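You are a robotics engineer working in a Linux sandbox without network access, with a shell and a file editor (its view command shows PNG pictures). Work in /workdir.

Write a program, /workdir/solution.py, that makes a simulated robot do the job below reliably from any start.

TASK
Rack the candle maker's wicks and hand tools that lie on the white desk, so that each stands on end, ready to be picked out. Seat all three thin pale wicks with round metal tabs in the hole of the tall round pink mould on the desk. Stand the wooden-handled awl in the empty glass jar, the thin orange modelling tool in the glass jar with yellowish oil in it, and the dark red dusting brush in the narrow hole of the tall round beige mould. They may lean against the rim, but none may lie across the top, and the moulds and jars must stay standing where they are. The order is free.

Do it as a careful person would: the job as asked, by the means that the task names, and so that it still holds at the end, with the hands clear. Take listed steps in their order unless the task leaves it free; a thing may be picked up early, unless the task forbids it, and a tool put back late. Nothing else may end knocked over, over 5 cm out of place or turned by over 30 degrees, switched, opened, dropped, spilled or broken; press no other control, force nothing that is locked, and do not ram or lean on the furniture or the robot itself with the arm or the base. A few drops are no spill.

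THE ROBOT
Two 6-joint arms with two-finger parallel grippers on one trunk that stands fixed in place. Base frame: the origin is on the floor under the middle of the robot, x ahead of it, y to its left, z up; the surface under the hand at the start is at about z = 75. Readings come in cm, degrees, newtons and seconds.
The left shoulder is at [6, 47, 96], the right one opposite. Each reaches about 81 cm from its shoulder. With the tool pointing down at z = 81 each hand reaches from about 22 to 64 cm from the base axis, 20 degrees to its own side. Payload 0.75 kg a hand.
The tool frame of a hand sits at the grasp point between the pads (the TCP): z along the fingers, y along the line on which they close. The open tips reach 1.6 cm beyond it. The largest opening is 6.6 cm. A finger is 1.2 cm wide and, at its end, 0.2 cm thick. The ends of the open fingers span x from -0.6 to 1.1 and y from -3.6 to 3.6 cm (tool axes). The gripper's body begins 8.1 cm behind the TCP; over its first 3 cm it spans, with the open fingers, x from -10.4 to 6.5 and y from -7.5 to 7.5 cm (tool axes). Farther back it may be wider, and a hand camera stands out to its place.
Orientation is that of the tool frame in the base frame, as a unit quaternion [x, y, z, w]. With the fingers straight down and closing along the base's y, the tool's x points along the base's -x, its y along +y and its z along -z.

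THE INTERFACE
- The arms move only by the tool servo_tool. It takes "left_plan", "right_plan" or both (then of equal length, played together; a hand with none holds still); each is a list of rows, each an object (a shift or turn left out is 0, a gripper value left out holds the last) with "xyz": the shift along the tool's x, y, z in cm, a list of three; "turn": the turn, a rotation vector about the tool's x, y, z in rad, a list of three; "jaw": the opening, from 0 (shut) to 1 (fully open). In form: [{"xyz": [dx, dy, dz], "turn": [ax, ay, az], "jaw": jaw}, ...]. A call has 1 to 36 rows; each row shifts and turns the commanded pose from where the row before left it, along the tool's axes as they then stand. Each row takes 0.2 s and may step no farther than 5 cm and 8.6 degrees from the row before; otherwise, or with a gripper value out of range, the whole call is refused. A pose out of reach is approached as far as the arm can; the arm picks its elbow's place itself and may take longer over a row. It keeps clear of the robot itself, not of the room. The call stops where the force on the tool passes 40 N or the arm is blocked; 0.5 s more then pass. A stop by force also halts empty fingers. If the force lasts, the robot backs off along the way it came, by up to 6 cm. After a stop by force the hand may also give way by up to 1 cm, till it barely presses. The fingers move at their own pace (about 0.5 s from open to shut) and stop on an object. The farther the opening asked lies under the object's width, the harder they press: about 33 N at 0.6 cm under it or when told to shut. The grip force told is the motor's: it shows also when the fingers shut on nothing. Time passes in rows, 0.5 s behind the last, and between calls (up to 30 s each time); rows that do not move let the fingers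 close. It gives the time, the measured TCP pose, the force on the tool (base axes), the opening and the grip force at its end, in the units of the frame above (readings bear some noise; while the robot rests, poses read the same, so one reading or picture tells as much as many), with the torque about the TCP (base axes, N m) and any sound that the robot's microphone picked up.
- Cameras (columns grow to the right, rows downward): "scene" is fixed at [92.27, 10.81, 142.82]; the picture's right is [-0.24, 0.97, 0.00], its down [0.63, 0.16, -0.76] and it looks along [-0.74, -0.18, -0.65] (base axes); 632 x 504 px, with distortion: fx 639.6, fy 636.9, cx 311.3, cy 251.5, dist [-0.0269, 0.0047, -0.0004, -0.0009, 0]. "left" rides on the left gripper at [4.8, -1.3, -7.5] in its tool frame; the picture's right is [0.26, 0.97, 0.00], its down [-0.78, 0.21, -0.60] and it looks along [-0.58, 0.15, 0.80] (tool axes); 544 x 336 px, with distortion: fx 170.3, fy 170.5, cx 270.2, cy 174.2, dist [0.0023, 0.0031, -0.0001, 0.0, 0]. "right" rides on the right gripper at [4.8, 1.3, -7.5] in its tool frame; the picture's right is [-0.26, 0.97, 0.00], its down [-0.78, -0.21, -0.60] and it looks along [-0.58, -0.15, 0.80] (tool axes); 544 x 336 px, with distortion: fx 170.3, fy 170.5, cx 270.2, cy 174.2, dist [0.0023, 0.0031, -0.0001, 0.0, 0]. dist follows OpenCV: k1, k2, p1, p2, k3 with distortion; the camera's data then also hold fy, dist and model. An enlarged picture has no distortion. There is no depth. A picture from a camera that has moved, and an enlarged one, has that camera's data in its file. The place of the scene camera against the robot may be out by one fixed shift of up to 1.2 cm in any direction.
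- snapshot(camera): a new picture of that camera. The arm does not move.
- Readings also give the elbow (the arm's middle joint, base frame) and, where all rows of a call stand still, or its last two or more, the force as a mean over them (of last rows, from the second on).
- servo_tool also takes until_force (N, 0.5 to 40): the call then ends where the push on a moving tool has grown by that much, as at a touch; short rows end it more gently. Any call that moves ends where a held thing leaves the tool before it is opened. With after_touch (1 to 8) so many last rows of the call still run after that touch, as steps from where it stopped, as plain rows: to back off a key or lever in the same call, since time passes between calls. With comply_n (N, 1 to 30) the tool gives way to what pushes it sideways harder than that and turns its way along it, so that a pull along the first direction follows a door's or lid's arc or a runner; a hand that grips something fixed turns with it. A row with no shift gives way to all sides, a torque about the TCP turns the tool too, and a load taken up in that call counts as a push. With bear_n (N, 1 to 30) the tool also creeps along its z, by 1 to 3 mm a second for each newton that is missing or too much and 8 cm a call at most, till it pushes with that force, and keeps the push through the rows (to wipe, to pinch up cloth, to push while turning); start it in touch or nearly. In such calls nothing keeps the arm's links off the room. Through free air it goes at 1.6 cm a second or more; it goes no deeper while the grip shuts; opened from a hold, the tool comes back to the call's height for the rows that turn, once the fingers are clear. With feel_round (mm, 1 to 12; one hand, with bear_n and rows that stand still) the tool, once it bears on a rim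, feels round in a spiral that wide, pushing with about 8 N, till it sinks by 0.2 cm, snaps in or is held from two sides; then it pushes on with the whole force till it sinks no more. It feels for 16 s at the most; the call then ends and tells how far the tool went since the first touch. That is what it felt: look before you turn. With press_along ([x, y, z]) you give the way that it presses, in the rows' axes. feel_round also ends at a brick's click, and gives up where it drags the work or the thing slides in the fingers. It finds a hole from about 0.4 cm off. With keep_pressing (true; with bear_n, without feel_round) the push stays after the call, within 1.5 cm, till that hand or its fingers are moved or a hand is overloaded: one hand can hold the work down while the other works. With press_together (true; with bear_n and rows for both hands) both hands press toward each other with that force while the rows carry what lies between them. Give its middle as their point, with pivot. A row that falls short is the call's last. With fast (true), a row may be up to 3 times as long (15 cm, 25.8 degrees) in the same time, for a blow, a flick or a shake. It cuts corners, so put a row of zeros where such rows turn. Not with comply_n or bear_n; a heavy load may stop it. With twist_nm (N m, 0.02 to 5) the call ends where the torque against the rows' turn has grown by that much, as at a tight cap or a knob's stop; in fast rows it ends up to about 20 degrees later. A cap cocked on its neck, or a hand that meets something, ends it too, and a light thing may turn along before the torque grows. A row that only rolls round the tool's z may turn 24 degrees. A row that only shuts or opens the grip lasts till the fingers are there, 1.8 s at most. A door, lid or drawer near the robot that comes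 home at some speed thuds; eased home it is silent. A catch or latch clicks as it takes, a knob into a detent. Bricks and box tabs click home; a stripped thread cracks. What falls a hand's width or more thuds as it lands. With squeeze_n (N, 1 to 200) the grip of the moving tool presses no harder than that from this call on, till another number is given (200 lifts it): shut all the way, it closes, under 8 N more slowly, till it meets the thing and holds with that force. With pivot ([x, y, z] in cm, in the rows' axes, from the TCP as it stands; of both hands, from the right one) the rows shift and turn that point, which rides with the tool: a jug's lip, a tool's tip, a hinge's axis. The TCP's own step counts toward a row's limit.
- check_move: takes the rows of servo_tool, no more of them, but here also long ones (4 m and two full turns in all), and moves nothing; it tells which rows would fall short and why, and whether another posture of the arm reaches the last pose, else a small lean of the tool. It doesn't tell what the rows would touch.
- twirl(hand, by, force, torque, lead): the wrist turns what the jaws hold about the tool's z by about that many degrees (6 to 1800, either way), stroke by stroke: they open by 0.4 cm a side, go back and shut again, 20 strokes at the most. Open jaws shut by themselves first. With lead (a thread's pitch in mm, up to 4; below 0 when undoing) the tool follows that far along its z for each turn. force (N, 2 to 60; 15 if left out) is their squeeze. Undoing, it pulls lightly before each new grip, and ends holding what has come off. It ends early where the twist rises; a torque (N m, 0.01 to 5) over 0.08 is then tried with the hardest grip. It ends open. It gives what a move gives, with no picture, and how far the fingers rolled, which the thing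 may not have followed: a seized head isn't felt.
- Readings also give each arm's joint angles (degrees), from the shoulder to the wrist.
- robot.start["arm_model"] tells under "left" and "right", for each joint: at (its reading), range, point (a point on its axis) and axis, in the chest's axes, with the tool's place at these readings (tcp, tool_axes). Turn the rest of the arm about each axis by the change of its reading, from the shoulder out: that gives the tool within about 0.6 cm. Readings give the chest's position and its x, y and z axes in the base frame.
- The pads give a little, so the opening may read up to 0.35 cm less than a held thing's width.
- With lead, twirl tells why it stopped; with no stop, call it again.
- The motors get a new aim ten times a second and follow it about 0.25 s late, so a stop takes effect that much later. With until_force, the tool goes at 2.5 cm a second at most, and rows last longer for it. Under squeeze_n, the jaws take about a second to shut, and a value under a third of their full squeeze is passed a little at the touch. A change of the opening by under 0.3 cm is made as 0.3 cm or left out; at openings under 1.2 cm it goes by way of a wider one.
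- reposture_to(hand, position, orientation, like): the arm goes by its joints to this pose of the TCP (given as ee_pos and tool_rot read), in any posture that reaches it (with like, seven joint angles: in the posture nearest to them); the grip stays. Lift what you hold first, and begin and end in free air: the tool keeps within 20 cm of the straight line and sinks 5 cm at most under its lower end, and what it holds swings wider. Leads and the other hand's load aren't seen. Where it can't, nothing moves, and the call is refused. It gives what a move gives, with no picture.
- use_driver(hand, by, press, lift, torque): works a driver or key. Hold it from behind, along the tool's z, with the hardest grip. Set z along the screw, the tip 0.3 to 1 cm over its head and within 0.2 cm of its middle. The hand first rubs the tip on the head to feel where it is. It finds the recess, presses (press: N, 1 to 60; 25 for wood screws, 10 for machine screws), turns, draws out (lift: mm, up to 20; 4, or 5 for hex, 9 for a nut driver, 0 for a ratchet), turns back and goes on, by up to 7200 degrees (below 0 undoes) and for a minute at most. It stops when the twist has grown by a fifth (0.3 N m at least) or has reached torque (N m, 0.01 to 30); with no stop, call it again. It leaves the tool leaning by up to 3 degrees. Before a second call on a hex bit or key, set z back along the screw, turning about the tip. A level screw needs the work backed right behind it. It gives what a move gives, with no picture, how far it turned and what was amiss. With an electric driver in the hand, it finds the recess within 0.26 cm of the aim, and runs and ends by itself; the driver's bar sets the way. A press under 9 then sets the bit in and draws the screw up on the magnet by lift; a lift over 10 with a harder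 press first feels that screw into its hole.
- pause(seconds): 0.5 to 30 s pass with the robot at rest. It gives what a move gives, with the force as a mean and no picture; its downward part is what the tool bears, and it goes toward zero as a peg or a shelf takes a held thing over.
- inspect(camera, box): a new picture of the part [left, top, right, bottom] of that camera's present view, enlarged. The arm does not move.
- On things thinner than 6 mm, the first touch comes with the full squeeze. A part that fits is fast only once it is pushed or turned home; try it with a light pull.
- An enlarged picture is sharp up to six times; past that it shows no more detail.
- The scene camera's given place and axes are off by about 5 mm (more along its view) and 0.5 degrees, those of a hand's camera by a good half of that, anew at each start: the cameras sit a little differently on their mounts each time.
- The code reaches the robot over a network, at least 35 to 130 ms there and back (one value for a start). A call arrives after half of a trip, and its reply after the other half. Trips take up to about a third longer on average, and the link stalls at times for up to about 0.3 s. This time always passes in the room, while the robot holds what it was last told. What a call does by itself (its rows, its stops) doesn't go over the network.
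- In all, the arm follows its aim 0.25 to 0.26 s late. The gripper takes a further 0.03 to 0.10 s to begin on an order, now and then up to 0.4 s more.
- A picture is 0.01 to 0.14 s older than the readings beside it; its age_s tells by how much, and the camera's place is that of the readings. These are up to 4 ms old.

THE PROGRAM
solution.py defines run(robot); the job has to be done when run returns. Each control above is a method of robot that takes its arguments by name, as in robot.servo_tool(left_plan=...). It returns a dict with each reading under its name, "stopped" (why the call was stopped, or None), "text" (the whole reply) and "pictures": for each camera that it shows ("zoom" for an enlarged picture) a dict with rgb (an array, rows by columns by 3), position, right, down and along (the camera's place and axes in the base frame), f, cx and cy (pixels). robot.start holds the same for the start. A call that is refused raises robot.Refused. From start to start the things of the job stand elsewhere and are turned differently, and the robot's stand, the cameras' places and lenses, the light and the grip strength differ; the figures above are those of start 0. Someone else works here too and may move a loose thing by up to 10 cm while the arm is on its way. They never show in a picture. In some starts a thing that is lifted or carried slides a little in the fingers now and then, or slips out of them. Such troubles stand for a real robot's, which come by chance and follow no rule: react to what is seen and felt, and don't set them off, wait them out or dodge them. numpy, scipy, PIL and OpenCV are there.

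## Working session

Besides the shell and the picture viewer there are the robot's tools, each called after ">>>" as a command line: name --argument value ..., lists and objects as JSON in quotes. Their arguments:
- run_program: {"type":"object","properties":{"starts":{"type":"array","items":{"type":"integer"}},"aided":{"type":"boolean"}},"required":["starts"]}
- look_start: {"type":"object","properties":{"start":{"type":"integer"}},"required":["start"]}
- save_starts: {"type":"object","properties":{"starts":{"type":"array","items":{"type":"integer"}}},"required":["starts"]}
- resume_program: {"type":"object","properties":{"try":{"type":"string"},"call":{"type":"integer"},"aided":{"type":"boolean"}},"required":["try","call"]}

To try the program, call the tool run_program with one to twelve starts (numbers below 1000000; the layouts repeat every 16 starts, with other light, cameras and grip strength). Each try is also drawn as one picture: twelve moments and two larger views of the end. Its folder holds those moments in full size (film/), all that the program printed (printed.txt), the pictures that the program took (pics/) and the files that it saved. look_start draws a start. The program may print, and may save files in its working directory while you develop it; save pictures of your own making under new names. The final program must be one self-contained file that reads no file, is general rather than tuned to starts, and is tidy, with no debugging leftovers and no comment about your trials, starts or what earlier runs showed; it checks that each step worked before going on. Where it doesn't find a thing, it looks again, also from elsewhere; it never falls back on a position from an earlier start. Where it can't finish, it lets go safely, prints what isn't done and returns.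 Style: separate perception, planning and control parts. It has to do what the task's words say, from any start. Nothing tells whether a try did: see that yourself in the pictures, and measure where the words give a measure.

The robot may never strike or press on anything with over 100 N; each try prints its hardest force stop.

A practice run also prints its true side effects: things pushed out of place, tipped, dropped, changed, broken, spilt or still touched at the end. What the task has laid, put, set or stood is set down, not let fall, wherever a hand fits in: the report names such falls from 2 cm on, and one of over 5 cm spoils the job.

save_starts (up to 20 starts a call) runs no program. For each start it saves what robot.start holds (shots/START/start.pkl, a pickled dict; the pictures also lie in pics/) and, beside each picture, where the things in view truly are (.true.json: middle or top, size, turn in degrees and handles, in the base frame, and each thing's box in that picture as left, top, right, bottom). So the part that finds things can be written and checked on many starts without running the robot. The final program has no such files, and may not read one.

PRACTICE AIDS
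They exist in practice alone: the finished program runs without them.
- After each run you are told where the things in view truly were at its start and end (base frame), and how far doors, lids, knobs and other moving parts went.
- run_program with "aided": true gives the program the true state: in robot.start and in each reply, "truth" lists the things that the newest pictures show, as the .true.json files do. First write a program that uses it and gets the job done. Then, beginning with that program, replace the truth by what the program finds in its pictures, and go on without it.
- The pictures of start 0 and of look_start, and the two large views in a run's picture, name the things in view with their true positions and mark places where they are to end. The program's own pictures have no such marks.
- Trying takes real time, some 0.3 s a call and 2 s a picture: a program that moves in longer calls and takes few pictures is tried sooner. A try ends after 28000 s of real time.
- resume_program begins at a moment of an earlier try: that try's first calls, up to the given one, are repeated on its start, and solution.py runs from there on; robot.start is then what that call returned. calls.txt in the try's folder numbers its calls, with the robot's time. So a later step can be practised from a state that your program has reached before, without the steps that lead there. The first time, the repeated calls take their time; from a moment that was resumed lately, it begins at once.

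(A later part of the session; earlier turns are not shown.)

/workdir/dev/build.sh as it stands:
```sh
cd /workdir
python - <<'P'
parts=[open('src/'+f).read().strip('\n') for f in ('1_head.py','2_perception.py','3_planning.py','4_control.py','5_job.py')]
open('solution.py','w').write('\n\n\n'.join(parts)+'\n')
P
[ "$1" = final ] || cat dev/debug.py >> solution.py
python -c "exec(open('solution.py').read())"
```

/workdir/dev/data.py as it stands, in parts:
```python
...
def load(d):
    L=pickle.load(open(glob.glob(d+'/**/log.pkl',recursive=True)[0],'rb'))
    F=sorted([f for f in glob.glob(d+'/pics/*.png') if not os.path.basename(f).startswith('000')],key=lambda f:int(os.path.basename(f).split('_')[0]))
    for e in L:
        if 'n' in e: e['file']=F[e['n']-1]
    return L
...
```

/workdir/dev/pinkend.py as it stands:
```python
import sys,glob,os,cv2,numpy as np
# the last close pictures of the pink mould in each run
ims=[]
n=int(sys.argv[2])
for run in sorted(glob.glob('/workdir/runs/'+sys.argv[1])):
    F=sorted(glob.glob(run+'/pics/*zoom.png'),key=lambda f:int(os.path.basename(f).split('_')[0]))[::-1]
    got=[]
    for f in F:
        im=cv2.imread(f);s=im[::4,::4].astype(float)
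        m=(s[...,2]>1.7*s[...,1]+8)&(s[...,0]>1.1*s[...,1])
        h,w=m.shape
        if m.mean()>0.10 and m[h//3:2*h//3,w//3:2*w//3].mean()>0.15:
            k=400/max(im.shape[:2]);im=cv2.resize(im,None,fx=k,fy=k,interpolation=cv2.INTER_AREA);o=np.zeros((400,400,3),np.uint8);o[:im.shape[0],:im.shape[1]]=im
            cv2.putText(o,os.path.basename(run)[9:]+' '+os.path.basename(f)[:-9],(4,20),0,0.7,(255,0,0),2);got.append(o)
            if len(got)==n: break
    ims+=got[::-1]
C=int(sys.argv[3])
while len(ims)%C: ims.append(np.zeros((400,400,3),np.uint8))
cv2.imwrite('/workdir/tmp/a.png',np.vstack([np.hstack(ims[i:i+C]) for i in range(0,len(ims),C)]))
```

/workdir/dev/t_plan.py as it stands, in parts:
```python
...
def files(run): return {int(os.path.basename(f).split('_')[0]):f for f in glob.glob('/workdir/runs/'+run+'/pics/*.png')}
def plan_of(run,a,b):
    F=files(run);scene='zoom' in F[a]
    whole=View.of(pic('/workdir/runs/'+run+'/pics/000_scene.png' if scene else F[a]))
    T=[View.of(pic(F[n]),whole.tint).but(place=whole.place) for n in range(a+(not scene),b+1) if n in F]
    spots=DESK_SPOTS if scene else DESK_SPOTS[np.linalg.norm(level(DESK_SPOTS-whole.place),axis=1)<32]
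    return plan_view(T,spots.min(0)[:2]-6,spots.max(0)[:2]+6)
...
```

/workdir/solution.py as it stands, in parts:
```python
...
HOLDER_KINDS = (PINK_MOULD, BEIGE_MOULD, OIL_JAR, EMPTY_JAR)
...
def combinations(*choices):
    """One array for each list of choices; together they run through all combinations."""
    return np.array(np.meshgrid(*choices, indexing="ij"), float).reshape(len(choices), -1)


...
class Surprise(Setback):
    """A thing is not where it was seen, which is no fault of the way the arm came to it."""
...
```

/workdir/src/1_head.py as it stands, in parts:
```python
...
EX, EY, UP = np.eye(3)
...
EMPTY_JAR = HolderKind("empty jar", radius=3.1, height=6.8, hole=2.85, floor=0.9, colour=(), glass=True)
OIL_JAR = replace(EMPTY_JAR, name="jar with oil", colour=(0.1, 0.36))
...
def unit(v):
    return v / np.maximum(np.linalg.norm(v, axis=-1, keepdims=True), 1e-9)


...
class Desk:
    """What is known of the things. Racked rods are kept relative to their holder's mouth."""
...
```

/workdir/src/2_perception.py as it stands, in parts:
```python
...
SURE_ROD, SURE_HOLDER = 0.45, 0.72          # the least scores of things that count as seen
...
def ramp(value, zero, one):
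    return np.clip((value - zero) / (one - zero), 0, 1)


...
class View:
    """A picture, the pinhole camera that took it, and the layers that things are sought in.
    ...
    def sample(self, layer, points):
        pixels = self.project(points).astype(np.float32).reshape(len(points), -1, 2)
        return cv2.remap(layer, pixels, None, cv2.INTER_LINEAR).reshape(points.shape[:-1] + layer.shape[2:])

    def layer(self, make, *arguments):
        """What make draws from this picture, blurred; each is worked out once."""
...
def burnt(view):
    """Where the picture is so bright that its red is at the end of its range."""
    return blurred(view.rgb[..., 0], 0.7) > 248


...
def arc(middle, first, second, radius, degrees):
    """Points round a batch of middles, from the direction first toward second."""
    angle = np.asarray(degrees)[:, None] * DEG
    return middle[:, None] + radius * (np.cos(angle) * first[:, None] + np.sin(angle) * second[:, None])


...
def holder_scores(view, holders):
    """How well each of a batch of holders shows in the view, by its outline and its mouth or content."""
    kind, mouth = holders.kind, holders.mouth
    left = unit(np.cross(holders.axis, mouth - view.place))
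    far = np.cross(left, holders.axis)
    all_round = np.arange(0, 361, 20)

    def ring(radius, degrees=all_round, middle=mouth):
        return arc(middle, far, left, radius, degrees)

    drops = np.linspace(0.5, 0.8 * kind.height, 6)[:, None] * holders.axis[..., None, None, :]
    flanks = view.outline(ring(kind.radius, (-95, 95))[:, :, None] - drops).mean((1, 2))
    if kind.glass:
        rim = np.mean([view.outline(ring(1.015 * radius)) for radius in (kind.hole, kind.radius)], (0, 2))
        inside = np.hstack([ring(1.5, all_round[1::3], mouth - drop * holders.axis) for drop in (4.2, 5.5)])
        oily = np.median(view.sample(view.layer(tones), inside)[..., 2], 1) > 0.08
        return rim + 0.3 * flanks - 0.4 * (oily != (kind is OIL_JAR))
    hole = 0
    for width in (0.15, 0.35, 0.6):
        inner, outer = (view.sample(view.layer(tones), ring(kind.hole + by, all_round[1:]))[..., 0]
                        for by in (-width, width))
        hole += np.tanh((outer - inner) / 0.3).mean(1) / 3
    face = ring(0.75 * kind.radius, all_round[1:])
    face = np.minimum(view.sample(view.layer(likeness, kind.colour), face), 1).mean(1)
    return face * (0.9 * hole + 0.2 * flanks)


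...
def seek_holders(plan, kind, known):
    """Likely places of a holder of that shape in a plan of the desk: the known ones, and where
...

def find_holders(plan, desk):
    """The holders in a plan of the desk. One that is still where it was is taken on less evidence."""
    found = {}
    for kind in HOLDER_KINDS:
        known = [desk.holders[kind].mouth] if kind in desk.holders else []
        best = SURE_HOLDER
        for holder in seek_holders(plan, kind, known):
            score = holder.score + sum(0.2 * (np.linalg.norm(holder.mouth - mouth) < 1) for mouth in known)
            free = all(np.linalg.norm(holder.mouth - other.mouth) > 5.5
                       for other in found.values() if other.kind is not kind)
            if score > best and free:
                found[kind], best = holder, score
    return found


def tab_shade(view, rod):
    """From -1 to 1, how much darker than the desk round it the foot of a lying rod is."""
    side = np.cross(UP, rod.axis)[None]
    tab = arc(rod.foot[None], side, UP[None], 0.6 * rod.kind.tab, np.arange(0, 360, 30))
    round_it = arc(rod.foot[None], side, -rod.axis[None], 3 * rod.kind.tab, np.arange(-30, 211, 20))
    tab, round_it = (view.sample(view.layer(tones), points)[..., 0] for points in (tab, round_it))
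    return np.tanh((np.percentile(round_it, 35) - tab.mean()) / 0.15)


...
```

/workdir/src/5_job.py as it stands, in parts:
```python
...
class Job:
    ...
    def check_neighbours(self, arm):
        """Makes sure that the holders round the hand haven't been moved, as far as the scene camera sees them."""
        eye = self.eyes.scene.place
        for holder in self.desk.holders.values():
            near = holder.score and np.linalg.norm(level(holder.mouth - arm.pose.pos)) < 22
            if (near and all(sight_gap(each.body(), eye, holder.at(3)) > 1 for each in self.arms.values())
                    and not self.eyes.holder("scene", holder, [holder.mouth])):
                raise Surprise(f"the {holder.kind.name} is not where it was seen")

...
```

View /workdir/tmp/a.png

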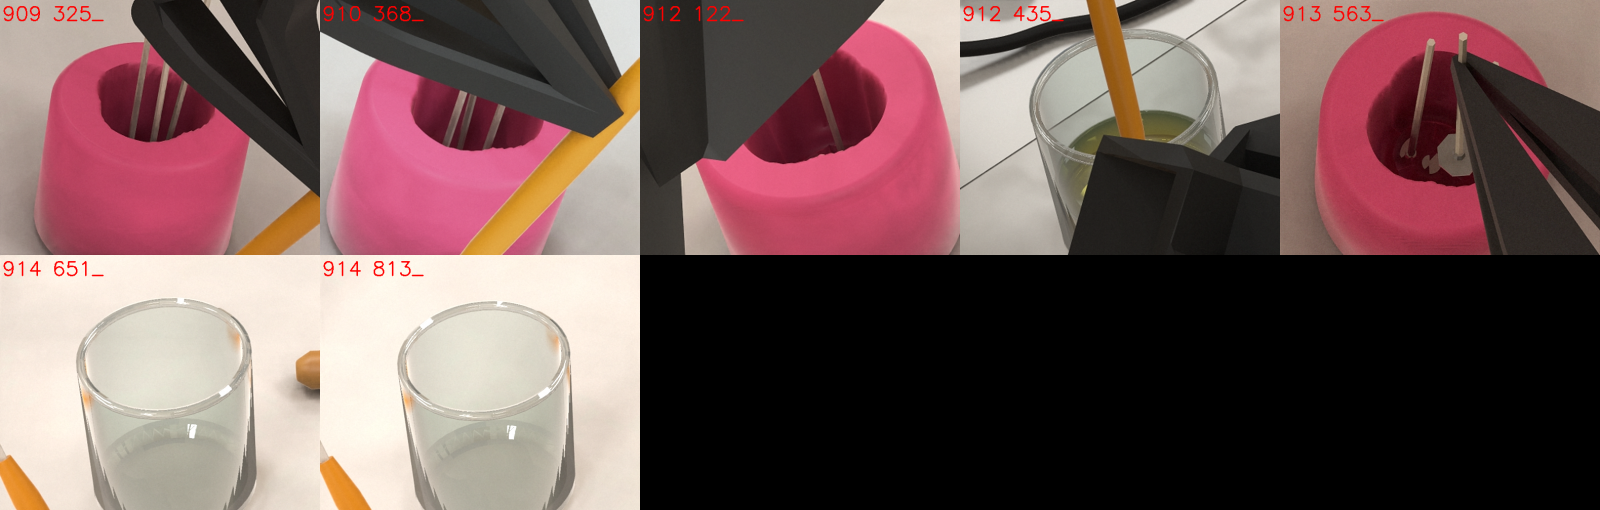

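```bash
cd /workdir && cat dev/t_plan.py; cat dev/data.py | head -40; cat dev/truth.py | head -50; ls shots | wc -l; ls runs | wc -l; du -sh runs
```

```text
import sys,json,glob,os
exec(open('/workdir/solution.py').read().split('# ---- development')[0])
np.set_printoptions(precision=2,suppress=True,linewidth=200)
def pic(f):
    p=json.load(open(f[:-3]+'json'));p['rgb']=cv2.imread(f)[...,::-1].copy();return p
def files(run): return {int(os.path.basename(f).split('_')[0]):f for f in glob.glob('/workdir/runs/'+run+'/pics/*.png')}
def plan_of(run,a,b):
    F=files(run);scene='zoom' in F[a]
    whole=View.of(pic('/workdir/runs/'+run+'/pics/000_scene.png' if scene else F[a]))
    T=[View.of(pic(F[n]),whole.tint).but(place=whole.place) for n in range(a+(not scene),b+1) if n in F]
    spots=DESK_SPOTS if scene else DESK_SPOTS[np.linalg.norm(level(DESK_SPOTS-whole.place),axis=1)<32]
    return plan_view(T,spots.min(0)[:2]-6,spots.max(0)[:2]+6)
def crop(v,layer,x,y,r=9):
    u,w=np.int32(v.project(np.array([[x,y,75.3]]))[0]);R=int(r*14)
    return cv2.getRectSubPix(np.float32(layer),(2*R,2*R),(float(u),float(w)))
import pickle,glob,cv2,os
def load(d):
    L=pickle.load(open(glob.glob(d+'/**/log.pkl',recursive=True)[0],'rb'))
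    F=sorted([f for f in glob.glob(d+'/pics/*.png') if not os.path.basename(f).startswith('000')],key=lambda f:int(os.path.basename(f).split('_')[0]))
    for e in L:
        if 'n' in e: e['file']=F[e['n']-1]
    return L
def pic(e): return dict(e['pic'],rgb=cv2.imread(e['file'])[...,::-1].copy())
import pickle
np.set_printoptions(precision=2,suppress=True,linewidth=200)
NAMES={'tabbed wick':WICK,'wooden awl':AWL,'orange modelling tool':MODELLING_TOOL,'dusting brush':BRUSH}
W0=[]
def true_desk(T):
    d=Desk();jars=sorted([o for o in T if o['name']=='empty candle jar'],key=lambda o:o['centre'][1])
    for o in T:
        c=np.array(o['centre'])
        k={'tall pink tulip mould':PINK_MOULD,'tall rosebud mould':BEIGE_MOULD}.get(o['name'])
        if o['name']=='empty candle jar': k=OIL_JAR if EMPTY_JAR in d.holders else EMPTY_JAR
        if k: d.holders[k]=Holder(k,np.r_[c[:2],75+k.height])
        k=NAMES.get(o['name'])
        if k and 74<c[2]<77:
            u=heading(o['yaw']*DEG)
            if k is AWL: u=-u
            if k is WICK:
                u=heading((o['yaw']+90)*DEG);u=u*np.sign(u[0])*(1 if c[2]>75.35 else -1)
            if len(W0)<3: W0.append((c,u))
            else: u=u*np.sign(u@min(W0,key=lambda w:np.linalg.norm(w[0]-c))[1])
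            d.lying.append(lying_rod(k,c+u*(np.mean(k.body)-k.length/2),u))
    return d
136
306
22G	runs
```

```bash
cd /workdir && cat > dev/t_oily.py <<'E'
exec(open('/workdir/dev/t_plan.py').read())
from multiprocessing import Pool
cv2.setNumThreads(1)
def tiles_of(run):
    F=files(run);s=json.load(open('/workdir/runs/'+run+'/pics/000_scene.json'));N=[]
    for n in sorted(F):
        if not n: continue
        j=json.load(open(F[n][:-3]+'json'))
        if 'zoom' in F[n] and np.allclose(j['position'],s['position'],atol=.05) and (not N or abs(j['f']-f0)<30):
            if not N: f0=j['f']
            N.append(n)
        elif N: break
    return N[0],N[-1]
def one(run):
    try:
        P=plan_of(run,*tiles_of(run))
    except Exception as e: return run,None
    C=[]
    for k in (OIL_JAR,EMPTY_JAR):
        C+=seek_holders(P,k,[])
    H=find_holders(P,Desk());J=[]
    for h in sorted(C,key=lambda h:-h.score):
        if all(np.linalg.norm(h.mouth-o.mouth)>5 for o in J+[x for x in H.values() if not x.kind.glass]): J.append(h)
    out=[]
    for h in sorted(J[:2],key=lambda h:h.mouth[1]):
        m=h.mouth[None];left=unit(np.cross(UP,m-P.place));far=np.cross(left,UP)
        ins=np.hstack([arc(m-d*UP,far,left,1.5,np.arange(0,361,20)[1::3]) for d in (4.2,5.5)])
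        t=np.median(P.sample(P.layer(tones),ins)[0],0)
        out+=[h.score,*t]
    return run,(len(H),float(burnt(P)[P.rgb.sum(2)>30].mean()),*out)
if __name__=='__main__':
    R={}
    for d in sorted(sum([glob.glob('/workdir/runs/'+a) for a in sys.argv[1:]],[])): R[d.split('start')[1]]=os.path.basename(d)
    with Pool(os.cpu_count()) as p: res=[r for r in p.map(one,list(R.values())) if r[1]]
    import pickle;pickle.dump(res,open('/workdir/tmp/oily.pkl','wb'))
    res=[r for r in res if len(r[1])==10];print(len(res))
    print('top empty yellowness');[print(r,np.array(v)) for r,v in sorted(res,key=lambda r:-r[1][5])[:10]]
    print('low oil yellowness');[print(r,np.array(v)) for r,v in sorted(res,key=lambda r:r[1][9])[:10]]
    print('missing');[print(r,np.array(v)) for r,v in res if v[0]<4]
E
sed -i 's/precision=2/precision=3/' dev/t_plan.py; nproc; time OMP_NUM_THREADS=1 OPENBLAS_NUM_THREADS=1 python dev/t_oily.py '0[678]*'
```

```text
2
104
top empty yellowness
084_start914 [ 3.     0.489  0.878 -0.336  0.02   0.086  0.938 -0.519  0.098  0.217]
065_start301 [ 4.     0.     0.769 -0.293 -0.033  0.04   0.826 -0.586  0.047  0.2  ]
060_start704 [ 4.     0.     0.886 -0.38  -0.036  0.04   0.92  -0.648  0.036  0.156]
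084_start911 [ 4.     0.     0.847 -0.434 -0.03   0.039  0.926 -0.699  0.052  0.169]
072_start806 [ 4.     0.     0.848 -0.4   -0.035  0.039  0.927 -0.62   0.042  0.186]
083_start829 [ 4.     0.     0.847 -0.407 -0.036  0.038  0.913 -0.432  0.001  0.124]
072_start811 [ 4.     0.     0.816 -0.35  -0.033  0.038  0.907 -0.567  0.036  0.141]
084_start913 [ 4.     0.     0.855 -0.367 -0.008  0.037  0.789 -0.726  0.107  0.354]
071_start746 [ 4.     0.     0.951 -0.333 -0.006  0.036  0.933 -0.685  0.107  0.354]
065_start725 [ 4.     0.069  0.83  -0.344 -0.035  0.036  0.815 -0.518  0.05   0.192]
low oil yellowness
065_start723 [ 4.     0.     0.854 -0.203 -0.035  0.012  0.941 -0.264 -0.004  0.073]
071_start736 [ 4.     0.     0.951 -0.293 -0.024  0.026  0.907 -0.188 -0.014  0.086]
081_start827 [ 4.     0.     0.87  -0.268 -0.033  0.028  0.935 -0.37   0.012  0.108]
073_start818 [ 4.     0.     0.977 -0.254 -0.021  0.016  0.971 -0.492  0.031  0.108]
066_start745 [ 4.     0.002  0.895 -0.269 -0.007  0.023  0.937 -0.514  0.03   0.109]
072_start809 [ 4.     0.     0.881 -0.183 -0.044  0.015  0.919 -0.328 -0.001  0.11 ]
083_start906 [ 4.     0.     0.973 -0.271 -0.023  0.016  0.935 -0.566  0.036  0.112]
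071_start744 [ 4.     0.     0.949 -0.286 -0.022  0.025  0.95  -0.532  0.037  0.113]
083_start904 [ 4.     0.036  0.932 -0.18  -0.016  0.014  0.944 -0.53   0.035  0.114]
083_start910 [ 4.     0.     0.851 -0.275 -0.025  0.019  0.932 -0.455  0.028  0.12 ]
missing
084_start914 [ 3.     0.489  0.878 -0.336  0.02   0.086  0.938 -0.519  0.098  0.217]
real	1m23.972s
user	2m13.215s
sys	0m6.322s
```

```bash
cd /workdir && cp -r src src_bak11 && cat dev/edit.py && python - <<'E'
import re
p='/workdir/src/2_perception.py';s=open(p).read()
old='''        oily = np.median(view.sample(view.layer(tones), inside)[..., 2], 1) > 0.08
        return rim + 0.3 * flanks - 0.4 * (oily != (kind is OIL_JAR))
'''
new='''        yellow = np.median(view.sample(view.layer(tones), inside)[..., 2], 1)
        return rim + 0.3 * flanks - 0.4 * ramp(yellow, 0.08, 0.045 if kind is OIL_JAR else 0.125)
'''
assert s.count(old)==1;s=s.replace(old,new)
a=s.index('def find_holders(');b=s.index('def tab_shade(')
s=s[:a]+'''def find_holders(plan, desk):
    """The holders in a plan of the desk. They are chosen together, so that the two jars are told apart
    by comparison. One that is still where it was is taken on less evidence."""
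    def merit(holders):
        apart = all(np.linalg.norm(a.mouth - b.mouth) > 5.5 for a, b in itertools.combinations(holders, 2))
        return sum(holder.score for holder in holders) if apart else -1

    options = []
    for kind in HOLDER_KINDS:
        known = [desk.holders[kind].mouth] if kind in desk.holders else []
        likely = seek_holders(plan, kind, known)
        for holder in likely:
            holder.score += sum(0.2 * (np.linalg.norm(holder.mouth - mouth) < 1) for mouth in known)
        options.append([holder for holder in likely if holder.score > SURE_HOLDER] + [None])
    best = max((list(filter(None, choice)) for choice in itertools.product(*options)), key=merit)
    return {holder.kind: holder for holder in best}


'''+s[b:]
open(p,'w').write(s)
p='/workdir/src/5_job.py';s=open(p).read()
old='raise Surprise(f"the {holder.kind.name} is not where it was seen")'
assert s.count(old)==1
s=s.replace(old,'raise Surprise(f"the {holder.kind.name} is no longer seen in its place")')
open(p,'w').write(s)
E
sh dev/build.sh final && awk 'length>120' solution.py | wc -l
cat > dev/t_hold2.py <<'E'
import sys
exec(open('/workdir/dev/t_oily.py').read().split('def one')[0])
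import types
old=types.ModuleType('old');sys.modules['old']=old;exec(open('/workdir/final_v3.py').read(),old.__dict__)
def cmp(P):
    Q=old.View(P.rgb,P.place,P.matrix,P.tint)
    A={k.name:h for k,h in old.find_holders(Q,old.Desk()).items()};B={k.name:h for k,h in find_holders(P,Desk()).items()}
    return [(n,n in A and (A[n].mouth[:2],round(float(A[n].score),2)),n in B and (B[n].mouth[:2],round(float(B[n].score),2))) for n in set(A)|set(B)
            if n not in A or n not in B or np.linalg.norm(A[n].mouth-B[n].mouth)>0.04]
def one(run):
    try: P=plan_of(run,*tiles_of(run))
    except Exception as e: return run,None
    return run,cmp(P)
if __name__=='__main__':
    R={}
    for d in sorted(sum([glob.glob('/workdir/runs/'+a) for a in sys.argv[1:]],[])): R[d.split('start')[1]]=os.path.basename(d)
    with Pool(2) as p: res=[r for r in p.map(one,list(R.values())) if r[1] is not None]
    print(len(res));[print(r) for r in res if r[1]]
E
time OMP_NUM_THREADS=1 OPENBLAS_NUM_THREADS=1 python dev/t_hold2.py '0[5678]*'
```

```text
import re
def sub(f,old,new):
    p='/workdir/'+f;s=open(p).read();assert s.count(old)==1,(f,s.count(old),old[:60]);open(p,'w').write(s.replace(old,new))
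def block(f,start,end,new):
    p='/workdir/'+f;s=open(p).read();assert s.count(start)==1,(f,s.count(start),start);a=s.index(start);b=s.index(end,a+len(start)) if end else len(s);open(p,'w').write(s[:a]+new+s[b:])
H,P,N,C,J,D='src/1_head.py','src/2_perception.py','src/3_planning.py','src/4_control.py','src/5_job.py','dev/debug.py'
0
111
('084_start914', [('empty jar', False, (array([44.394, -1.525]), 0.84))])
real	1m46.090s
user	3m4.438s
sys	0m11.152s
```

```bash
cd /workdir && cat > dev/t_hold3.py <<'E'
exec(open('/workdir/dev/t_hold2.py').read().split('def one(run)')[0])
def plans(run):
    F=files(run);N=[n for n in sorted(F) if n];J={n:json.load(open(F[n][:-3]+'json')) for n in N}
    a,b=tiles_of(run);cnt=N.index(b)-N.index(a);out=[]
    S=[i for i,n in enumerate(N) if 'zoom' in F[n] and (J[n]['cx'],J[n]['cy'])==(J[a]['cx'],J[a]['cy'])]
    out.append((N[S[-1]],N[S[-1]+cnt]))
    for i,n in enumerate(N):
        if 'zoom' not in F[n]:
            k=i+1
            while k<len(N) and 'zoom' in F[N[k]] and np.allclose(J[N[k]]['position'],J[n]['position'],atol=.5): k+=1
            if k-i>5: out.append((n,N[k-1]))
    return out[:9]
def one(run):
    try: L=plans(run)
    except Exception as e: return []
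    return [(run,a,cmp(plan_of(run,a,b))) for a,b in L]
if __name__=='__main__':
    R=[os.path.basename(d) for d in sorted(sum([glob.glob('/workdir/runs/'+a) for a in sys.argv[1:]],[]))]
    with Pool(2) as p: res=sum(p.map(one,R,1),[])
    print(len(res));[print(r) for r in res if r[2]]
E
time OMP_NUM_THREADS=1 OPENBLAS_NUM_THREADS=1 python dev/t_hold3.py '07[23]*' '08[1-4]*'
```

```text
98
('084_start914', 1053, [('empty jar', False, (array([44.314, -1.691]), 0.76))])
real	1m37.885s
user	2m23.773s
sys	0m10.216s
```

>>> run_program --starts '[914,923,924,925,926,927,928,929,930,931,932,933]'

```text
start 914: the program ran to its end; ended at 471 s after 600 calls; force stops 0; side effects: none; picture: runs/085_start914/film.png
truly, at the start (base frame, cm): tabbed wick middle [27.0, 20.0, 75.3], turned -90.0 degrees; tall pink tulip mould middle [52.3, 21.1, 78.0], turned 78.0 degrees; tabbed wick middle [37.0, 12.0, 75.4], turned -90.0 degrees; tabbed wick middle [27.0, 28.0, 75.3], turned -90.0 degrees; wooden awl middle [32.1, 3.8, 75.7], turned 134.0 degrees; empty candle jar middle [44.0, -1.0, 78.4], turned -90.0 degrees; orange modelling tool middle [44.2, -7.6, 75.5], turned -6.0 degrees; empty candle jar middle [54.2, 8.1, 78.4], turned -179.0 degrees; dusting brush middle [36.0, -34.2, 75.6], turned -111.0 degrees; tall rosebud mould middle [44.9, -20.0, 78.0], turned 107.0 degrees; warming plate cord middle [59.9, -24.0, 75.7]
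truly, at the end (base frame, cm): tabbed wick middle [50.5, 21.3, 82.0], turned 159.0 degrees; tall pink tulip mould middle [52.3, 21.1, 78.0], turned 78.0 degrees; tabbed wick middle [52.7, 20.5, 82.0], turned -108.0 degrees; tabbed wick middle [52.7, 21.9, 82.0], turned 139.0 degrees; wooden awl middle [44.6, -2.4, 81.2], turned 116.0 degrees; empty candle jar middle [43.9, -1.0, 78.4], turned -90.0 degrees; orange modelling tool middle [54.3, 5.4, 82.5], turned 93.0 degrees; empty candle jar middle [54.2, 8.1, 78.4], turned -179.0 degrees; dusting brush middle [48.8, -20.2, 84.8], turned -5.0 degrees; tall rosebud mould middle [44.9, -20.0, 78.0], turned 107.0 degrees; warming plate cord middle [59.9, -24.0, 75.7]
truly, parts that move: fan button slides from 0 (shut) to 2 (open) mm: -0 at the start, -0 to -0 on the way, -0 at the end; fan rotor turns from 0 (shut) to 360 (open) degrees: 0 at the start, 0 to 0 on the way, 0 at the end; dial turns from 0 (shut) to 355 (open) degrees: 0 at the start, 0 to 0 on the way, 0 at the end; wick case lid turns from 0 (shut) to 125 (open) degrees: -0 at the start, -0 to -0 on the way, -0 at the end
All wicks and tools stand in their holders.

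start 923: the program ran to its end; ended at 502 s after 609 calls; force stops 0; side effects: none; picture: runs/085_start923/film.png
truly, at the start (base frame, cm): tabbed wick middle [32.0, 25.0, 75.3], turned -90.0 degrees; tall pink tulip mould middle [54.6, 25.6, 78.0], turned 164.0 degrees; tabbed wick middle [42.0, 17.0, 75.4], turned -90.0 degrees; tabbed wick middle [32.0, 33.0, 75.3], turned -90.0 degrees; wooden awl middle [30.2, -4.2, 75.7], turned -105.0 degrees; empty candle jar middle [47.3, -6.6, 78.4], turned -13.0 degrees; orange modelling tool middle [49.6, 4.0, 75.5], turned 6.0 degrees; empty candle jar middle [50.0, 13.0, 78.4], turned -90.0 degrees; dusting brush middle [39.9, -18.9, 75.6], turned 9.0 degrees; tall rosebud mould middle [55.2, -18.8, 78.0], turned -132.0 degrees; warming plate cord middle [64.9, -19.0, 75.7]; warming plate middle [73.8, 31.3, 80.4], turned -88.0 degrees
truly, at the end (base frame, cm): tabbed wick middle [55.3, 26.0, 82.0], turned 53.0 degrees; tall pink tulip mould middle [54.6, 25.6, 78.0], turned 164.0 degrees; tabbed wick middle [54.1, 25.2, 82.0], turned 129.0 degrees; tabbed wick middle [54.0, 26.6, 82.0], turned 7.0 degrees; wooden awl middle [47.3, -5.1, 81.2], turned -90.0 degrees; empty candle jar middle [47.3, -6.6, 78.4], turned -13.0 degrees; orange modelling tool middle [49.6, 10.3, 82.4], turned 84.0 degrees; empty candle jar middle [50.0, 13.0, 78.4], turned -90.0 degrees; dusting brush middle [56.8, -22.4, 84.8], turned -65.0 degrees; tall rosebud mould middle [55.2, -18.8, 78.0], turned -132.0 degrees
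truly, parts that move: fan rotor turns from 0 (shut) to 360 (open) degrees: 0 at the start, 0 to 0 on the way, 0 at the end; fan button slides from 0 (shut) to 2 (open) mm: -0 at the start, -0 to -0 on the way, -0 at the end; hot plate knob turns from 0 (shut) to 240 (open) degrees: 0 at the start, 0 to 0 on the way, 0 at the end; warming plate plus key slides from 0 (shut) to 2 (open) mm: -0 at the start, -0 to -0 on the way, -0 at the end; dial turns from 0 (shut) to 355 (open) degrees: 0 at the start, 0 to 0 on the way, 0 at the end; wick case lid turns from 0 (shut) to 125 (open) degrees: -0 at the start, -0 to -0 on the way, -0 at the end
All wicks and tools stand in their holders.

start 924: the program ran to its end; ended at 461 s after 583 calls; force stops 0; side effects: none; picture: runs/085_start924/film.png
truly, at the start (base frame, cm): tabbed wick middle [27.0, 20.0, 75.3], turned -90.0 degrees; tall pink tulip mould middle [43.8, 21.1, 78.0], turned 163.0 degrees; tabbed wick middle [37.0, 12.0, 75.4], turned -90.0 degrees; tabbed wick middle [27.0, 28.0, 75.3], turned -90.0 degrees; wooden awl middle [35.7, 20.9, 75.7], turned 99.0 degrees; empty candle jar middle [49.4, -3.7, 78.4], turned 95.0 degrees; orange modelling tool middle [31.0, -3.8, 75.5], turned -147.0 degrees; empty candle jar middle [53.2, 16.9, 78.4], turned -174.0 degrees; dusting brush middle [39.5, -25.5, 75.6], turned 1.0 degrees; tall rosebud mould middle [43.7, -16.6, 78.0], turned 86.0 degrees; warming plate cord middle [59.9, -24.0, 75.7]; warming plate middle [68.8, 26.3, 80.4], turned -88.0 degrees
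truly, at the end (base frame, cm): tabbed wick middle [44.2, 20.6, 82.0], turned 137.0 degrees; tall pink tulip mould middle [43.8, 21.1, 78.0], turned 163.0 degrees; tabbed wick middle [42.0, 20.6, 82.0], turned -24.0 degrees; tabbed wick middle [43.9, 21.9, 82.0], turned 148.0 degrees; wooden awl middle [48.2, -4.7, 81.2], turned 46.0 degrees; empty candle jar middle [49.4, -3.7, 78.4], turned 95.0 degrees; orange modelling tool middle [55.5, 15.4, 82.5], turned 149.0 degrees; empty candle jar middle [53.2, 16.9, 78.4], turned -174.0 degrees; dusting brush middle [47.6, -17.3, 84.8], turned -10.0 degrees; tall rosebud mould middle [43.7, -16.6, 78.0], turned 86.0 degrees
truly, parts that move: fan button slides from 0 (shut) to 2 (open) mm: -0 at the start, -0 to -0 on the way, -0 at the end; fan rotor turns from 0 (shut) to 360 (open) degrees: 0 at the start, 0 to 0 on the way, 0 at the end; wick case lid turns from 0 (shut) to 125 (open) degrees: -0 at the start, -0 to -0 on the way, -0 at the end; dial turns from 0 (shut) to 355 (open) degrees: 0 at the start, 0 to 0 on the way, 0 at the end
All wicks and tools stand in their holders.

start 925: the program ran to its end; ended at 535 s after 646 calls; force stops 0; side effects: none; picture: runs/085_start925/film.png
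truly, at the start (base frame, cm): tabbed wick middle [27.0, 20.0, 75.3], turned -90.0 degrees; tall pink tulip mould middle [41.9, 22.3, 78.0], turned 168.0 degrees; tabbed wick middle [37.0, 12.0, 75.4], turned -90.0 degrees; tabbed wick middle [27.0, 28.0, 75.3], turned -90.0 degrees; wooden awl middle [28.8, 4.8, 75.7], turned 39.0 degrees; empty candle jar middle [51.4, -1.3, 78.4], turned 7.0 degrees; orange modelling tool middle [33.1, -11.1, 75.5], turned -73.0 degrees; empty candle jar middle [53.2, 9.5, 78.4], turned 85.0 degrees; dusting brush middle [44.7, -28.2, 75.6], turned 38.0 degrees; tall rosebud mould middle [47.6, -16.9, 78.0], turned -92.0 degrees
truly, at the end (base frame, cm): tabbed wick middle [41.3, 22.3, 82.0], turned -87.0 degrees; tall pink tulip mould middle [41.9, 22.3, 78.0], turned 168.0 degrees; tabbed wick middle [42.3, 23.4, 82.0], turned -26.0 degrees; wooden awl middle [52.2, -2.6, 81.2], turned 120.0 degrees; empty candle jar middle [51.4, -1.3, 78.4], turned 7.0 degrees; orange modelling tool middle [54.3, 7.0, 82.4], turned 122.0 degrees; empty candle jar middle [53.2, 9.5, 78.4], turned 85.0 degrees; dusting brush middle [50.8, -19.1, 84.9], turned -32.0 degrees; tall rosebud mould middle [47.6, -16.9, 78.0], turned -92.0 degrees
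truly, parts that move: fan rotor turns from 0 (shut) to 360 (open) degrees: 0 at the start, 0 to 0 on the way, 0 at the end; fan button slides from 0 (shut) to 2 (open) mm: -0 at the start, -0 to -0 on the way, -0 at the end; dial turns from 0 (shut) to 355 (open) degrees: 0 at the start, 0 to 0 on the way, 0 at the end; wick case lid turns from 0 (shut) to 125 (open) degrees: -0 at the start, -0 to -0 on the way, -0 at the end; warming plate minus key slides from 0 (shut) to 2 (open) mm: -0 at the start, -0 to -0 on the way, -0 at the end; warming plate plus key slides from 0 (shut) to 2 (open) mm: -0 at the start, -0 to -0 on the way, -0 at the end; red warming plate switch turns from -10 (shut) to 10 (open) degrees: -10 at the start, -10 to -10 on the way, -10 at the end
Trying again: the brush is not where it was seen
Trying again: the wick is not where it was seen
All wicks and tools stand in their holders.

start 926: the program ran to its end; ended at 467 s after 594 calls; force stops 0; side effects: none; picture: runs/085_start926/film.png
truly, at the start (base frame, cm): tabbed wick middle [32.0, 20.0, 75.3], turned -90.0 degrees; tall pink tulip mould middle [52.8, 23.4, 78.0], turned 14.0 degrees; tabbed wick middle [42.0, 12.0, 75.4], turned -90.0 degrees; tabbed wick middle [32.0, 28.0, 75.3], turned -90.0 degrees; wooden awl middle [31.6, 9.7, 75.7], turned 72.0 degrees; empty candle jar middle [49.0, -4.4, 78.4], turned 74.0 degrees; orange modelling tool middle [36.3, -5.4, 75.5], turned -147.0 degrees; empty candle jar middle [56.7, 8.9, 78.4], turned -75.0 degrees; dusting brush middle [32.8, -22.5, 75.6], turned 38.0 degrees; tall rosebud mould middle [54.4, -15.4, 78.0], turned 87.0 degrees; warming plate cord middle [64.9, -24.0, 75.7]; warming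 plate middle [73.8, 26.3, 80.4], turned -88.0 degrees
truly, at the end (base frame, cm): tabbed wick middle [52.9, 22.5, 82.0], turned -125.0 degrees; tall pink tulip mould middle [52.8, 23.4, 78.0], turned 14.0 degrees; tabbed wick middle [53.1, 23.9, 82.0], turned -112.0 degrees; tabbed wick middle [51.8, 23.6, 82.0], turned -165.0 degrees; wooden awl middle [48.9, -5.7, 81.2], turned 91.0 degrees; empty candle jar middle [49.1, -4.2, 78.4], turned 73.0 degrees; orange modelling tool middle [58.3, 11.1, 82.4], turned -124.0 degrees; empty candle jar middle [56.7, 8.9, 78.4], turned -75.0 degrees; dusting brush middle [54.5, -19.4, 84.8], turned -89.0 degrees; tall rosebud mould middle [54.4, -15.4, 78.0], turned 87.0 degrees
truly, parts that move: fan rotor turns from 0 (shut) to 360 (open) degrees: 0 at the start, 0 to 0 on the way, 0 at the end; fan button slides from 0 (shut) to 2 (open) mm: -0 at the start, -0 to -0 on the way, -0 at the end; dial turns from 0 (shut) to 355 (open) degrees: 0 at the start, 0 to 0 on the way, 0 at the end; top drawer unit drawer slides from 0 (shut) to 535 (open) mm: 0 at the start, 0 to 0 on the way, 0 at the end; wick case lid turns from 0 (shut) to 125 (open) degrees: -0 at the start, -0 to -0 on the way, -0 at the end
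All wicks and tools stand in their holders.

start 927: the program ran to its end; ended at 553 s after 659 calls; force stops 0; side effects: none; picture: runs/085_start927/film.png
truly, at the start (base frame, cm): tabbed wick middle [27.0, 20.0, 75.3], turned -90.0 degrees; tall pink tulip mould middle [49.0, 23.5, 78.0], turned 70.0 degrees; tabbed wick middle [37.0, 12.0, 75.4], turned -90.0 degrees; tabbed wick middle [27.0, 28.0, 75.3], turned -90.0 degrees; wooden awl middle [26.5, 2.6, 75.7], turned -98.0 degrees; empty candle jar middle [54.2, 1.9, 78.4], turned -90.0 degrees; orange modelling tool middle [44.8, -7.7, 75.5], turned -7.0 degrees; empty candle jar middle [54.3, 11.8, 78.4], turned -82.0 degrees; dusting brush middle [37.1, -35.9, 75.6], turned -70.0 degrees; tall rosebud mould middle [50.1, -15.1, 78.0], turned 106.0 degrees
truly, at the end (base frame, cm): tabbed wick middle [48.6, 24.2, 82.0], turned 17.0 degrees; tall pink tulip mould middle [49.0, 23.5, 78.0], turned 70.0 degrees; tabbed wick middle [48.5, 23.0, 82.0], turned -77.0 degrees; tabbed wick middle [49.9, 23.6, 82.0], turned 31.0 degrees; wooden awl middle [53.6, 0.5, 81.2], turned 62.0 degrees; empty candle jar middle [54.2, 1.9, 78.4], turned -90.0 degrees; orange modelling tool middle [51.6, 11.8, 82.4], turned 1.0 degrees; empty candle jar middle [54.3, 11.8, 78.4], turned -82.0 degrees; dusting brush middle [48.1, -11.7, 84.8], turned 120.0 degrees; tall rosebud mould middle [50.1, -15.1, 78.0], turned 106.0 degrees; small weighing cup middle [16.5, 67.5, 77.3], turned -90.0 degrees
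truly, parts that move: fan rotor turns from 0 (shut) to 360 (open) degrees: 0 at the start, 0 to 0 on the way, 0 at the end; fan button slides from 0 (shut) to 2 (open) mm: -0 at the start, -0 to -0 on the way, -0 at the end; wick case lid turns from 0 (shut) to 125 (open) degrees: -0 at the start, -0 to -0 on the way, -0 at the end; dial turns from 0 (shut) to 355 (open) degrees: 0 at the start, 0 to 0 on the way, 0 at the end
Trying again: the wick is not where it was seen
Trying again: the wick is not where it was seen
Trying again: the modelling tool is not where it was seen
Trying again: the brush is not where it was seen
All wicks and tools stand in their holders.

start 928: the program ran to its end; ended at 452 s after 592 calls; force stops 0; side effects: none; picture: runs/085_start928/film.png
truly, at the start (base frame, cm): tabbed wick middle [27.0, 20.0, 75.3], turned -90.0 degrees; tall pink tulip mould middle [41.8, 21.4, 78.0], turned -148.0 degrees; tabbed wick middle [37.0, 12.0, 75.4], turned -90.0 degrees; tabbed wick middle [27.0, 28.0, 75.3], turned -90.0 degrees; wooden awl middle [24.3, 5.0, 75.7], turned -96.0 degrees; empty candle jar middle [50.3, -5.6, 78.4], turned -169.0 degrees; orange modelling tool middle [34.2, -11.8, 75.5], turned -89.0 degrees; empty candle jar middle [49.4, 7.4, 78.4], turned -178.0 degrees; dusting brush middle [24.8, -21.8, 75.6], turned -86.0 degrees; tall rosebud mould middle [46.7, -23.8, 78.0], turned 87.0 degrees
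truly, at the end (base frame, cm): tabbed wick middle [40.9, 21.2, 82.0], turned -6.0 degrees; tall pink tulip mould middle [41.8, 21.4, 78.0], turned -148.0 degrees; tabbed wick middle [41.6, 23.2, 82.0], turned -146.0 degrees; tabbed wick middle [42.4, 21.1, 82.0], turned 37.0 degrees; wooden awl middle [50.4, -4.1, 81.2], turned -93.0 degrees; empty candle jar middle [50.3, -5.6, 78.4], turned -169.0 degrees; orange modelling tool middle [52.1, 7.5, 82.4], turned -179.0 degrees; empty candle jar middle [49.4, 7.4, 78.4], turned -178.0 degrees; dusting brush middle [46.4, -19.9, 84.8], turned 94.0 degrees; tall rosebud mould middle [46.7, -23.8, 78.0], turned 87.0 degrees; small weighing cup middle [16.5, 67.5, 77.3], turned -90.0 degrees
truly, parts that move: fan button slides from 0 (shut) to 2 (open) mm: -0 at the start, -0 to -0 on the way, -0 at the end; fan rotor turns from 0 (shut) to 360 (open) degrees: 0 at the start, 0 to 0 on the way, 0 at the end; wick case lid turns from 0 (shut) to 125 (open) degrees: -0 at the start, -0 to -0 on the way, -0 at the end; dial turns from 0 (shut) to 355 (open) degrees: 0 at the start, 0 to 0 on the way, 0 at the end
All wicks and tools stand in their holders.

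start 929: the program ran to its end; ended at 462 s after 611 calls; force stops 0; side effects: none; picture: runs/085_start929/film.png
truly, at the start (base frame, cm): tabbed wick middle [27.0, 20.0, 75.3], turned -90.0 degrees; tall pink tulip mould middle [41.9, 21.0, 78.0], turned 91.0 degrees; tabbed wick middle [37.0, 12.0, 75.4], turned -90.0 degrees; tabbed wick middle [27.0, 28.0, 75.3], turned -90.0 degrees; wooden awl middle [31.7, 2.8, 75.7], turned -167.0 degrees; empty candle jar middle [47.0, 4.4, 78.4], turned 73.0 degrees; orange modelling tool middle [28.0, -10.8, 75.5], turned -57.0 degrees; empty candle jar middle [54.5, 15.9, 78.4], turned -12.0 degrees; dusting brush middle [29.8, -34.3, 75.6], turned -67.0 degrees; tall rosebud mould middle [40.1, -15.8, 78.0], turned -93.0 degrees; warming plate cord middle [59.9, -24.0, 75.7]
truly, at the end (base frame, cm): tabbed wick middle [41.3, 20.9, 82.0], turned 144.0 degrees; tall pink tulip mould middle [41.9, 21.0, 78.0], turned 91.0 degrees; tabbed wick middle [42.5, 22.0, 82.0], turned 162.0 degrees; tabbed wick middle [42.5, 20.6, 82.0], turned 153.0 degrees; wooden awl middle [47.1, 5.9, 81.2], turned -86.0 degrees; empty candle jar middle [47.0, 4.4, 78.4], turned 73.0 degrees; orange modelling tool middle [57.2, 16.2, 82.4], turned -173.0 degrees; empty candle jar middle [54.5, 15.9, 78.4], turned -12.0 degrees; dusting brush middle [39.5, -11.9, 84.8], turned 98.0 degrees; tall rosebud mould middle [40.1, -15.8, 78.0], turned -93.0 degrees; small weighing cup middle [16.5, 67.5, 77.3], turned -90.0 degrees
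truly, parts that move: fan button slides from 0 (shut) to 2 (open) mm: -0 at the start, -0 to -0 on the way, -0 at the end; fan rotor turns from 0 (shut) to 360 (open) degrees: 0 at the start, 0 to 0 on the way, 0 at the end; dial turns from 0 (shut) to 355 (open) degrees: 0 at the start, 0 to 0 on the way, 0 at the end
All wicks and tools stand in their holders.

start 930: the program ran to its end; ended at 481 s after 604 calls; force stops 0; side effects: none; picture: runs/085_start930/film.png
truly, at the start (base frame, cm): tabbed wick middle [27.0, 20.0, 75.3], turned -90.0 degrees; tall pink tulip mould middle [52.3, 21.1, 78.0], turned 78.0 degrees; tabbed wick middle [37.0, 12.0, 75.4], turned -90.0 degrees; tabbed wick middle [27.0, 28.0, 75.3], turned -90.0 degrees; wooden awl middle [32.2, 3.8, 75.7], turned 133.0 degrees; empty candle jar middle [44.0, -1.0, 78.4], turned -90.0 degrees; orange modelling tool middle [44.2, -7.6, 75.5], turned -6.0 degrees; empty candle jar middle [54.2, 8.1, 78.4], turned -179.0 degrees; dusting brush middle [36.0, -34.2, 75.6], turned -111.0 degrees; tall rosebud mould middle [44.9, -20.0, 78.0], turned 107.0 degrees; warming plate cord middle [59.9, -24.0, 75.7]
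truly, at the end (base frame, cm): tabbed wick middle [51.7, 20.8, 82.0], turned 101.0 degrees; tall pink tulip mould middle [52.3, 21.1, 78.0], turned 78.0 degrees; tabbed wick middle [53.1, 21.0, 82.0], turned 142.0 degrees; tabbed wick middle [52.1, 22.1, 82.0], turned 124.0 degrees; wooden awl middle [43.5, 0.4, 81.2], turned -66.0 degrees; empty candle jar middle [44.0, -1.0, 78.4], turned -90.0 degrees; orange modelling tool middle [51.5, 8.2, 82.4], turned -5.0 degrees; empty candle jar middle [54.2, 8.1, 78.4], turned -179.0 degrees; dusting brush middle [43.9, -16.2, 84.8], turned 102.0 degrees; tall rosebud mould middle [44.9, -20.0, 78.0], turned 107.0 degrees; small weighing cup middle [16.5, 67.5, 77.3], turned -90.0 degrees
truly, parts that move: fan button slides from 0 (shut) to 2 (open) mm: -0 at the start, -0 to -0 on the way, -0 at the end; fan rotor turns from 0 (shut) to 360 (open) degrees: 0 at the start, 0 to 0 on the way, 0 at the end; dial turns from 0 (shut) to 355 (open) degrees: 0 at the start, 0 to 0 on the way, 0 at the end
All wicks and tools stand in their holders.

start 931: the program ran to its end; ended at 472 s after 591 calls; force stops 0; side effects: none; picture: runs/085_start931/film.png
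truly, at the start (base frame, cm): tabbed wick middle [32.0, 20.0, 75.3], turned -90.0 degrees; tall pink tulip mould middle [49.6, 23.8, 78.0], turned 20.0 degrees; tabbed wick middle [42.0, 12.0, 75.4], turned -90.0 degrees; tabbed wick middle [32.0, 28.0, 75.3], turned -90.0 degrees; wooden awl middle [34.4, 4.5, 75.7], turned -176.0 degrees; empty candle jar middle [49.0, -1.0, 78.4], turned -90.0 degrees; orange modelling tool middle [36.4, -10.3, 75.5], turned -91.0 degrees; empty candle jar middle [57.8, 3.8, 78.4], turned -157.0 degrees; dusting brush middle [43.0, -32.0, 75.6], turned -145.0 degrees; tall rosebud mould middle [44.9, -12.8, 78.0], turned 7.0 degrees; warming plate cord middle [64.9, -24.0, 75.7]
truly, at the end (base frame, cm): tabbed wick middle [49.6, 24.5, 82.0], turned 61.0 degrees; tall pink tulip mould middle [49.6, 23.8, 78.0], turned 20.0 degrees; tabbed wick middle [49.8, 23.1, 82.0], turned 108.0 degrees; tabbed wick middle [47.8, 23.6, 82.0], turned 70.0 degrees; wooden awl middle [48.3, -2.3, 81.2], turned 62.0 degrees; empty candle jar middle [49.0, -1.0, 78.4], turned -90.0 degrees; orange modelling tool middle [59.5, 1.6, 82.4], turned -57.0 degrees; empty candle jar middle [57.8, 3.8, 78.4], turned -157.0 degrees; dusting brush middle [48.7, -13.5, 84.8], turned -12.0 degrees; tall rosebud mould middle [44.9, -12.8, 78.0], turned 7.0 degrees
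truly, parts that move: fan button slides from 0 (shut) to 2 (open) mm: -0 at the start, -0 to -0 on the way, -0 at the end; fan rotor turns from 0 (shut) to 360 (open) degrees: 0 at the start, 0 to 0 on the way, 0 at the end; wick case lid turns from 0 (shut) to 125 (open) degrees: -0 at the start, -0 to -0 on the way, -0 at the end; dial turns from 0 (shut) to 355 (open) degrees: 0 at the start, 0 to 0 on the way, 0 at the end
All wicks and tools stand in their holders.

start 932: the program ran to its end; ended at 475 s after 586 calls; force stops 0; side effects: none; picture: runs/085_start932/film.png
truly, at the start (base frame, cm): tabbed wick middle [27.0, 20.0, 75.3], turned -90.0 degrees; tall pink tulip mould middle [46.2, 22.1, 78.0], turned -108.0 degrees; tabbed wick middle [37.0, 12.0, 75.4], turned -90.0 degrees; tabbed wick middle [27.0, 28.0, 75.3], turned -90.0 degrees; wooden awl middle [34.8, -1.1, 75.7], turned -46.0 degrees; empty candle jar middle [52.9, 1.8, 78.4], turned -91.0 degrees; orange modelling tool middle [24.3, -22.5, 75.5], turned -98.0 degrees; empty candle jar middle [48.0, 11.1, 78.4], turned 66.0 degrees; dusting brush middle [32.0, -42.9, 75.6], turned -76.0 degrees; tall rosebud mould middle [43.1, -12.7, 78.0], turned -71.0 degrees; warming plate middle [68.8, 26.3, 80.4], turned -88.0 degrees
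truly, at the end (base frame, cm): tabbed wick middle [46.1, 23.9, 82.0], turned 82.0 degrees; tall pink tulip mould middle [46.2, 22.1, 78.0], turned -108.0 degrees; tabbed wick middle [46.8, 21.7, 82.0], turned 159.0 degrees; tabbed wick middle [45.3, 22.2, 82.0], turned 97.0 degrees; wooden awl middle [51.9, 0.7, 81.2], turned 56.0 degrees; empty candle jar middle [52.9, 1.8, 78.4], turned -91.0 degrees; orange modelling tool middle [45.7, 12.5, 82.4], turned -33.0 degrees; empty candle jar middle [48.0, 11.1, 78.4], turned 66.0 degrees; dusting brush middle [42.4, -8.8, 84.8], turned 97.0 degrees; tall rosebud mould middle [43.1, -12.7, 78.0], turned -71.0 degrees
truly, parts that move: fan rotor turns from 0 (shut) to 360 (open) degrees: 0 at the start, 0 to 0 on the way, 0 at the end; fan button slides from 0 (shut) to 2 (open) mm: -0 at the start, -0 to -0 on the way, -0 at the end; sprung tweezer leaf turns from 0 (shut) to 6 (open) degrees: -0 at the start, -0 to -0 on the way, -0 at the end; top drawer unit drawer slides from 0 (shut) to 535 (open) mm: 0 at the start, 0 to 0 on the way, 0 at the end; dial turns from 0 (shut) to 355 (open) degrees: 0 at the start, 0 to 0 on the way, 0 at the end; wick case lid turns from 0 (shut) to 125 (open) degrees: -0 at the start, -0 to -0 on the way, -0 at the end
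All wicks and tools stand in their holders.

start 933: the program ran to its end; ended at 499 s after 589 calls; force stops 0; side effects: none; picture: runs/085_start933/film.png
truly, at the start (base frame, cm): tabbed wick middle [27.0, 30.0, 75.3], turned -90.0 degrees; tall pink tulip mould middle [53.3, 32.2, 78.0], turned 34.0 degrees; tabbed wick middle [37.0, 22.0, 75.4], turned -90.0 degrees; tabbed wick middle [27.0, 38.0, 75.3], turned -90.0 degrees; wooden awl middle [31.3, 14.0, 75.7], turned 172.0 degrees; empty candle jar middle [48.2, 6.4, 78.4], turned 43.0 degrees; orange modelling tool middle [31.2, 3.7, 75.5], turned -162.0 degrees; empty candle jar middle [49.4, 20.5, 78.4], turned 178.0 degrees; dusting brush middle [32.3, -28.5, 75.6], turned -91.0 degrees; tall rosebud mould middle [51.0, -5.7, 78.0], turned 12.0 degrees; warming plate cord middle [59.9, -14.0, 75.7]; warming plate middle [68.8, 36.3, 80.4], turned -88.0 degrees
truly, at the end (base frame, cm): tabbed wick middle [53.9, 32.2, 82.0], turned 9.0 degrees; tall pink tulip mould middle [53.3, 32.2, 78.0], turned 34.0 degrees; tabbed wick middle [52.6, 31.6, 82.0], turned 109.0 degrees; tabbed wick middle [52.7, 33.4, 82.0], turned -45.0 degrees; wooden awl middle [47.8, 7.8, 81.2], turned -82.0 degrees; empty candle jar middle [48.2, 6.4, 78.4], turned 43.0 degrees; orange modelling tool middle [51.7, 22.0, 82.4], turned -148.0 degrees; empty candle jar middle [49.4, 20.5, 78.4], turned 178.0 degrees; dusting brush middle [47.6, -3.8, 84.8], turned 149.0 degrees; tall rosebud mould middle [51.0, -5.7, 78.0], turned 12.0 degrees
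truly, parts that move: fan button slides from 0 (shut) to 2 (open) mm: -0 at the start, -0 to -0 on the way, -0 at the end; fan rotor turns from 0 (shut) to 360 (open) degrees: 0 at the start, 0 to 0 on the way, 0 at the end; dial turns from 0 (shut) to 355 (open) degrees: 0 at the start, 0 to 0 on the way, 0 at the end
Trying again: the modelling tool is not where it was seen
All wicks and tools stand in their holders.
```

```bash
cd /workdir && cp solution.py final_v4.py && python dev/pinkend.py '085_start925' 6 3 && python -c "
import cv2;i=cv2.imread('tmp/a.png');print(i.shape)"
```

```text
(800, 1200, 3)
```

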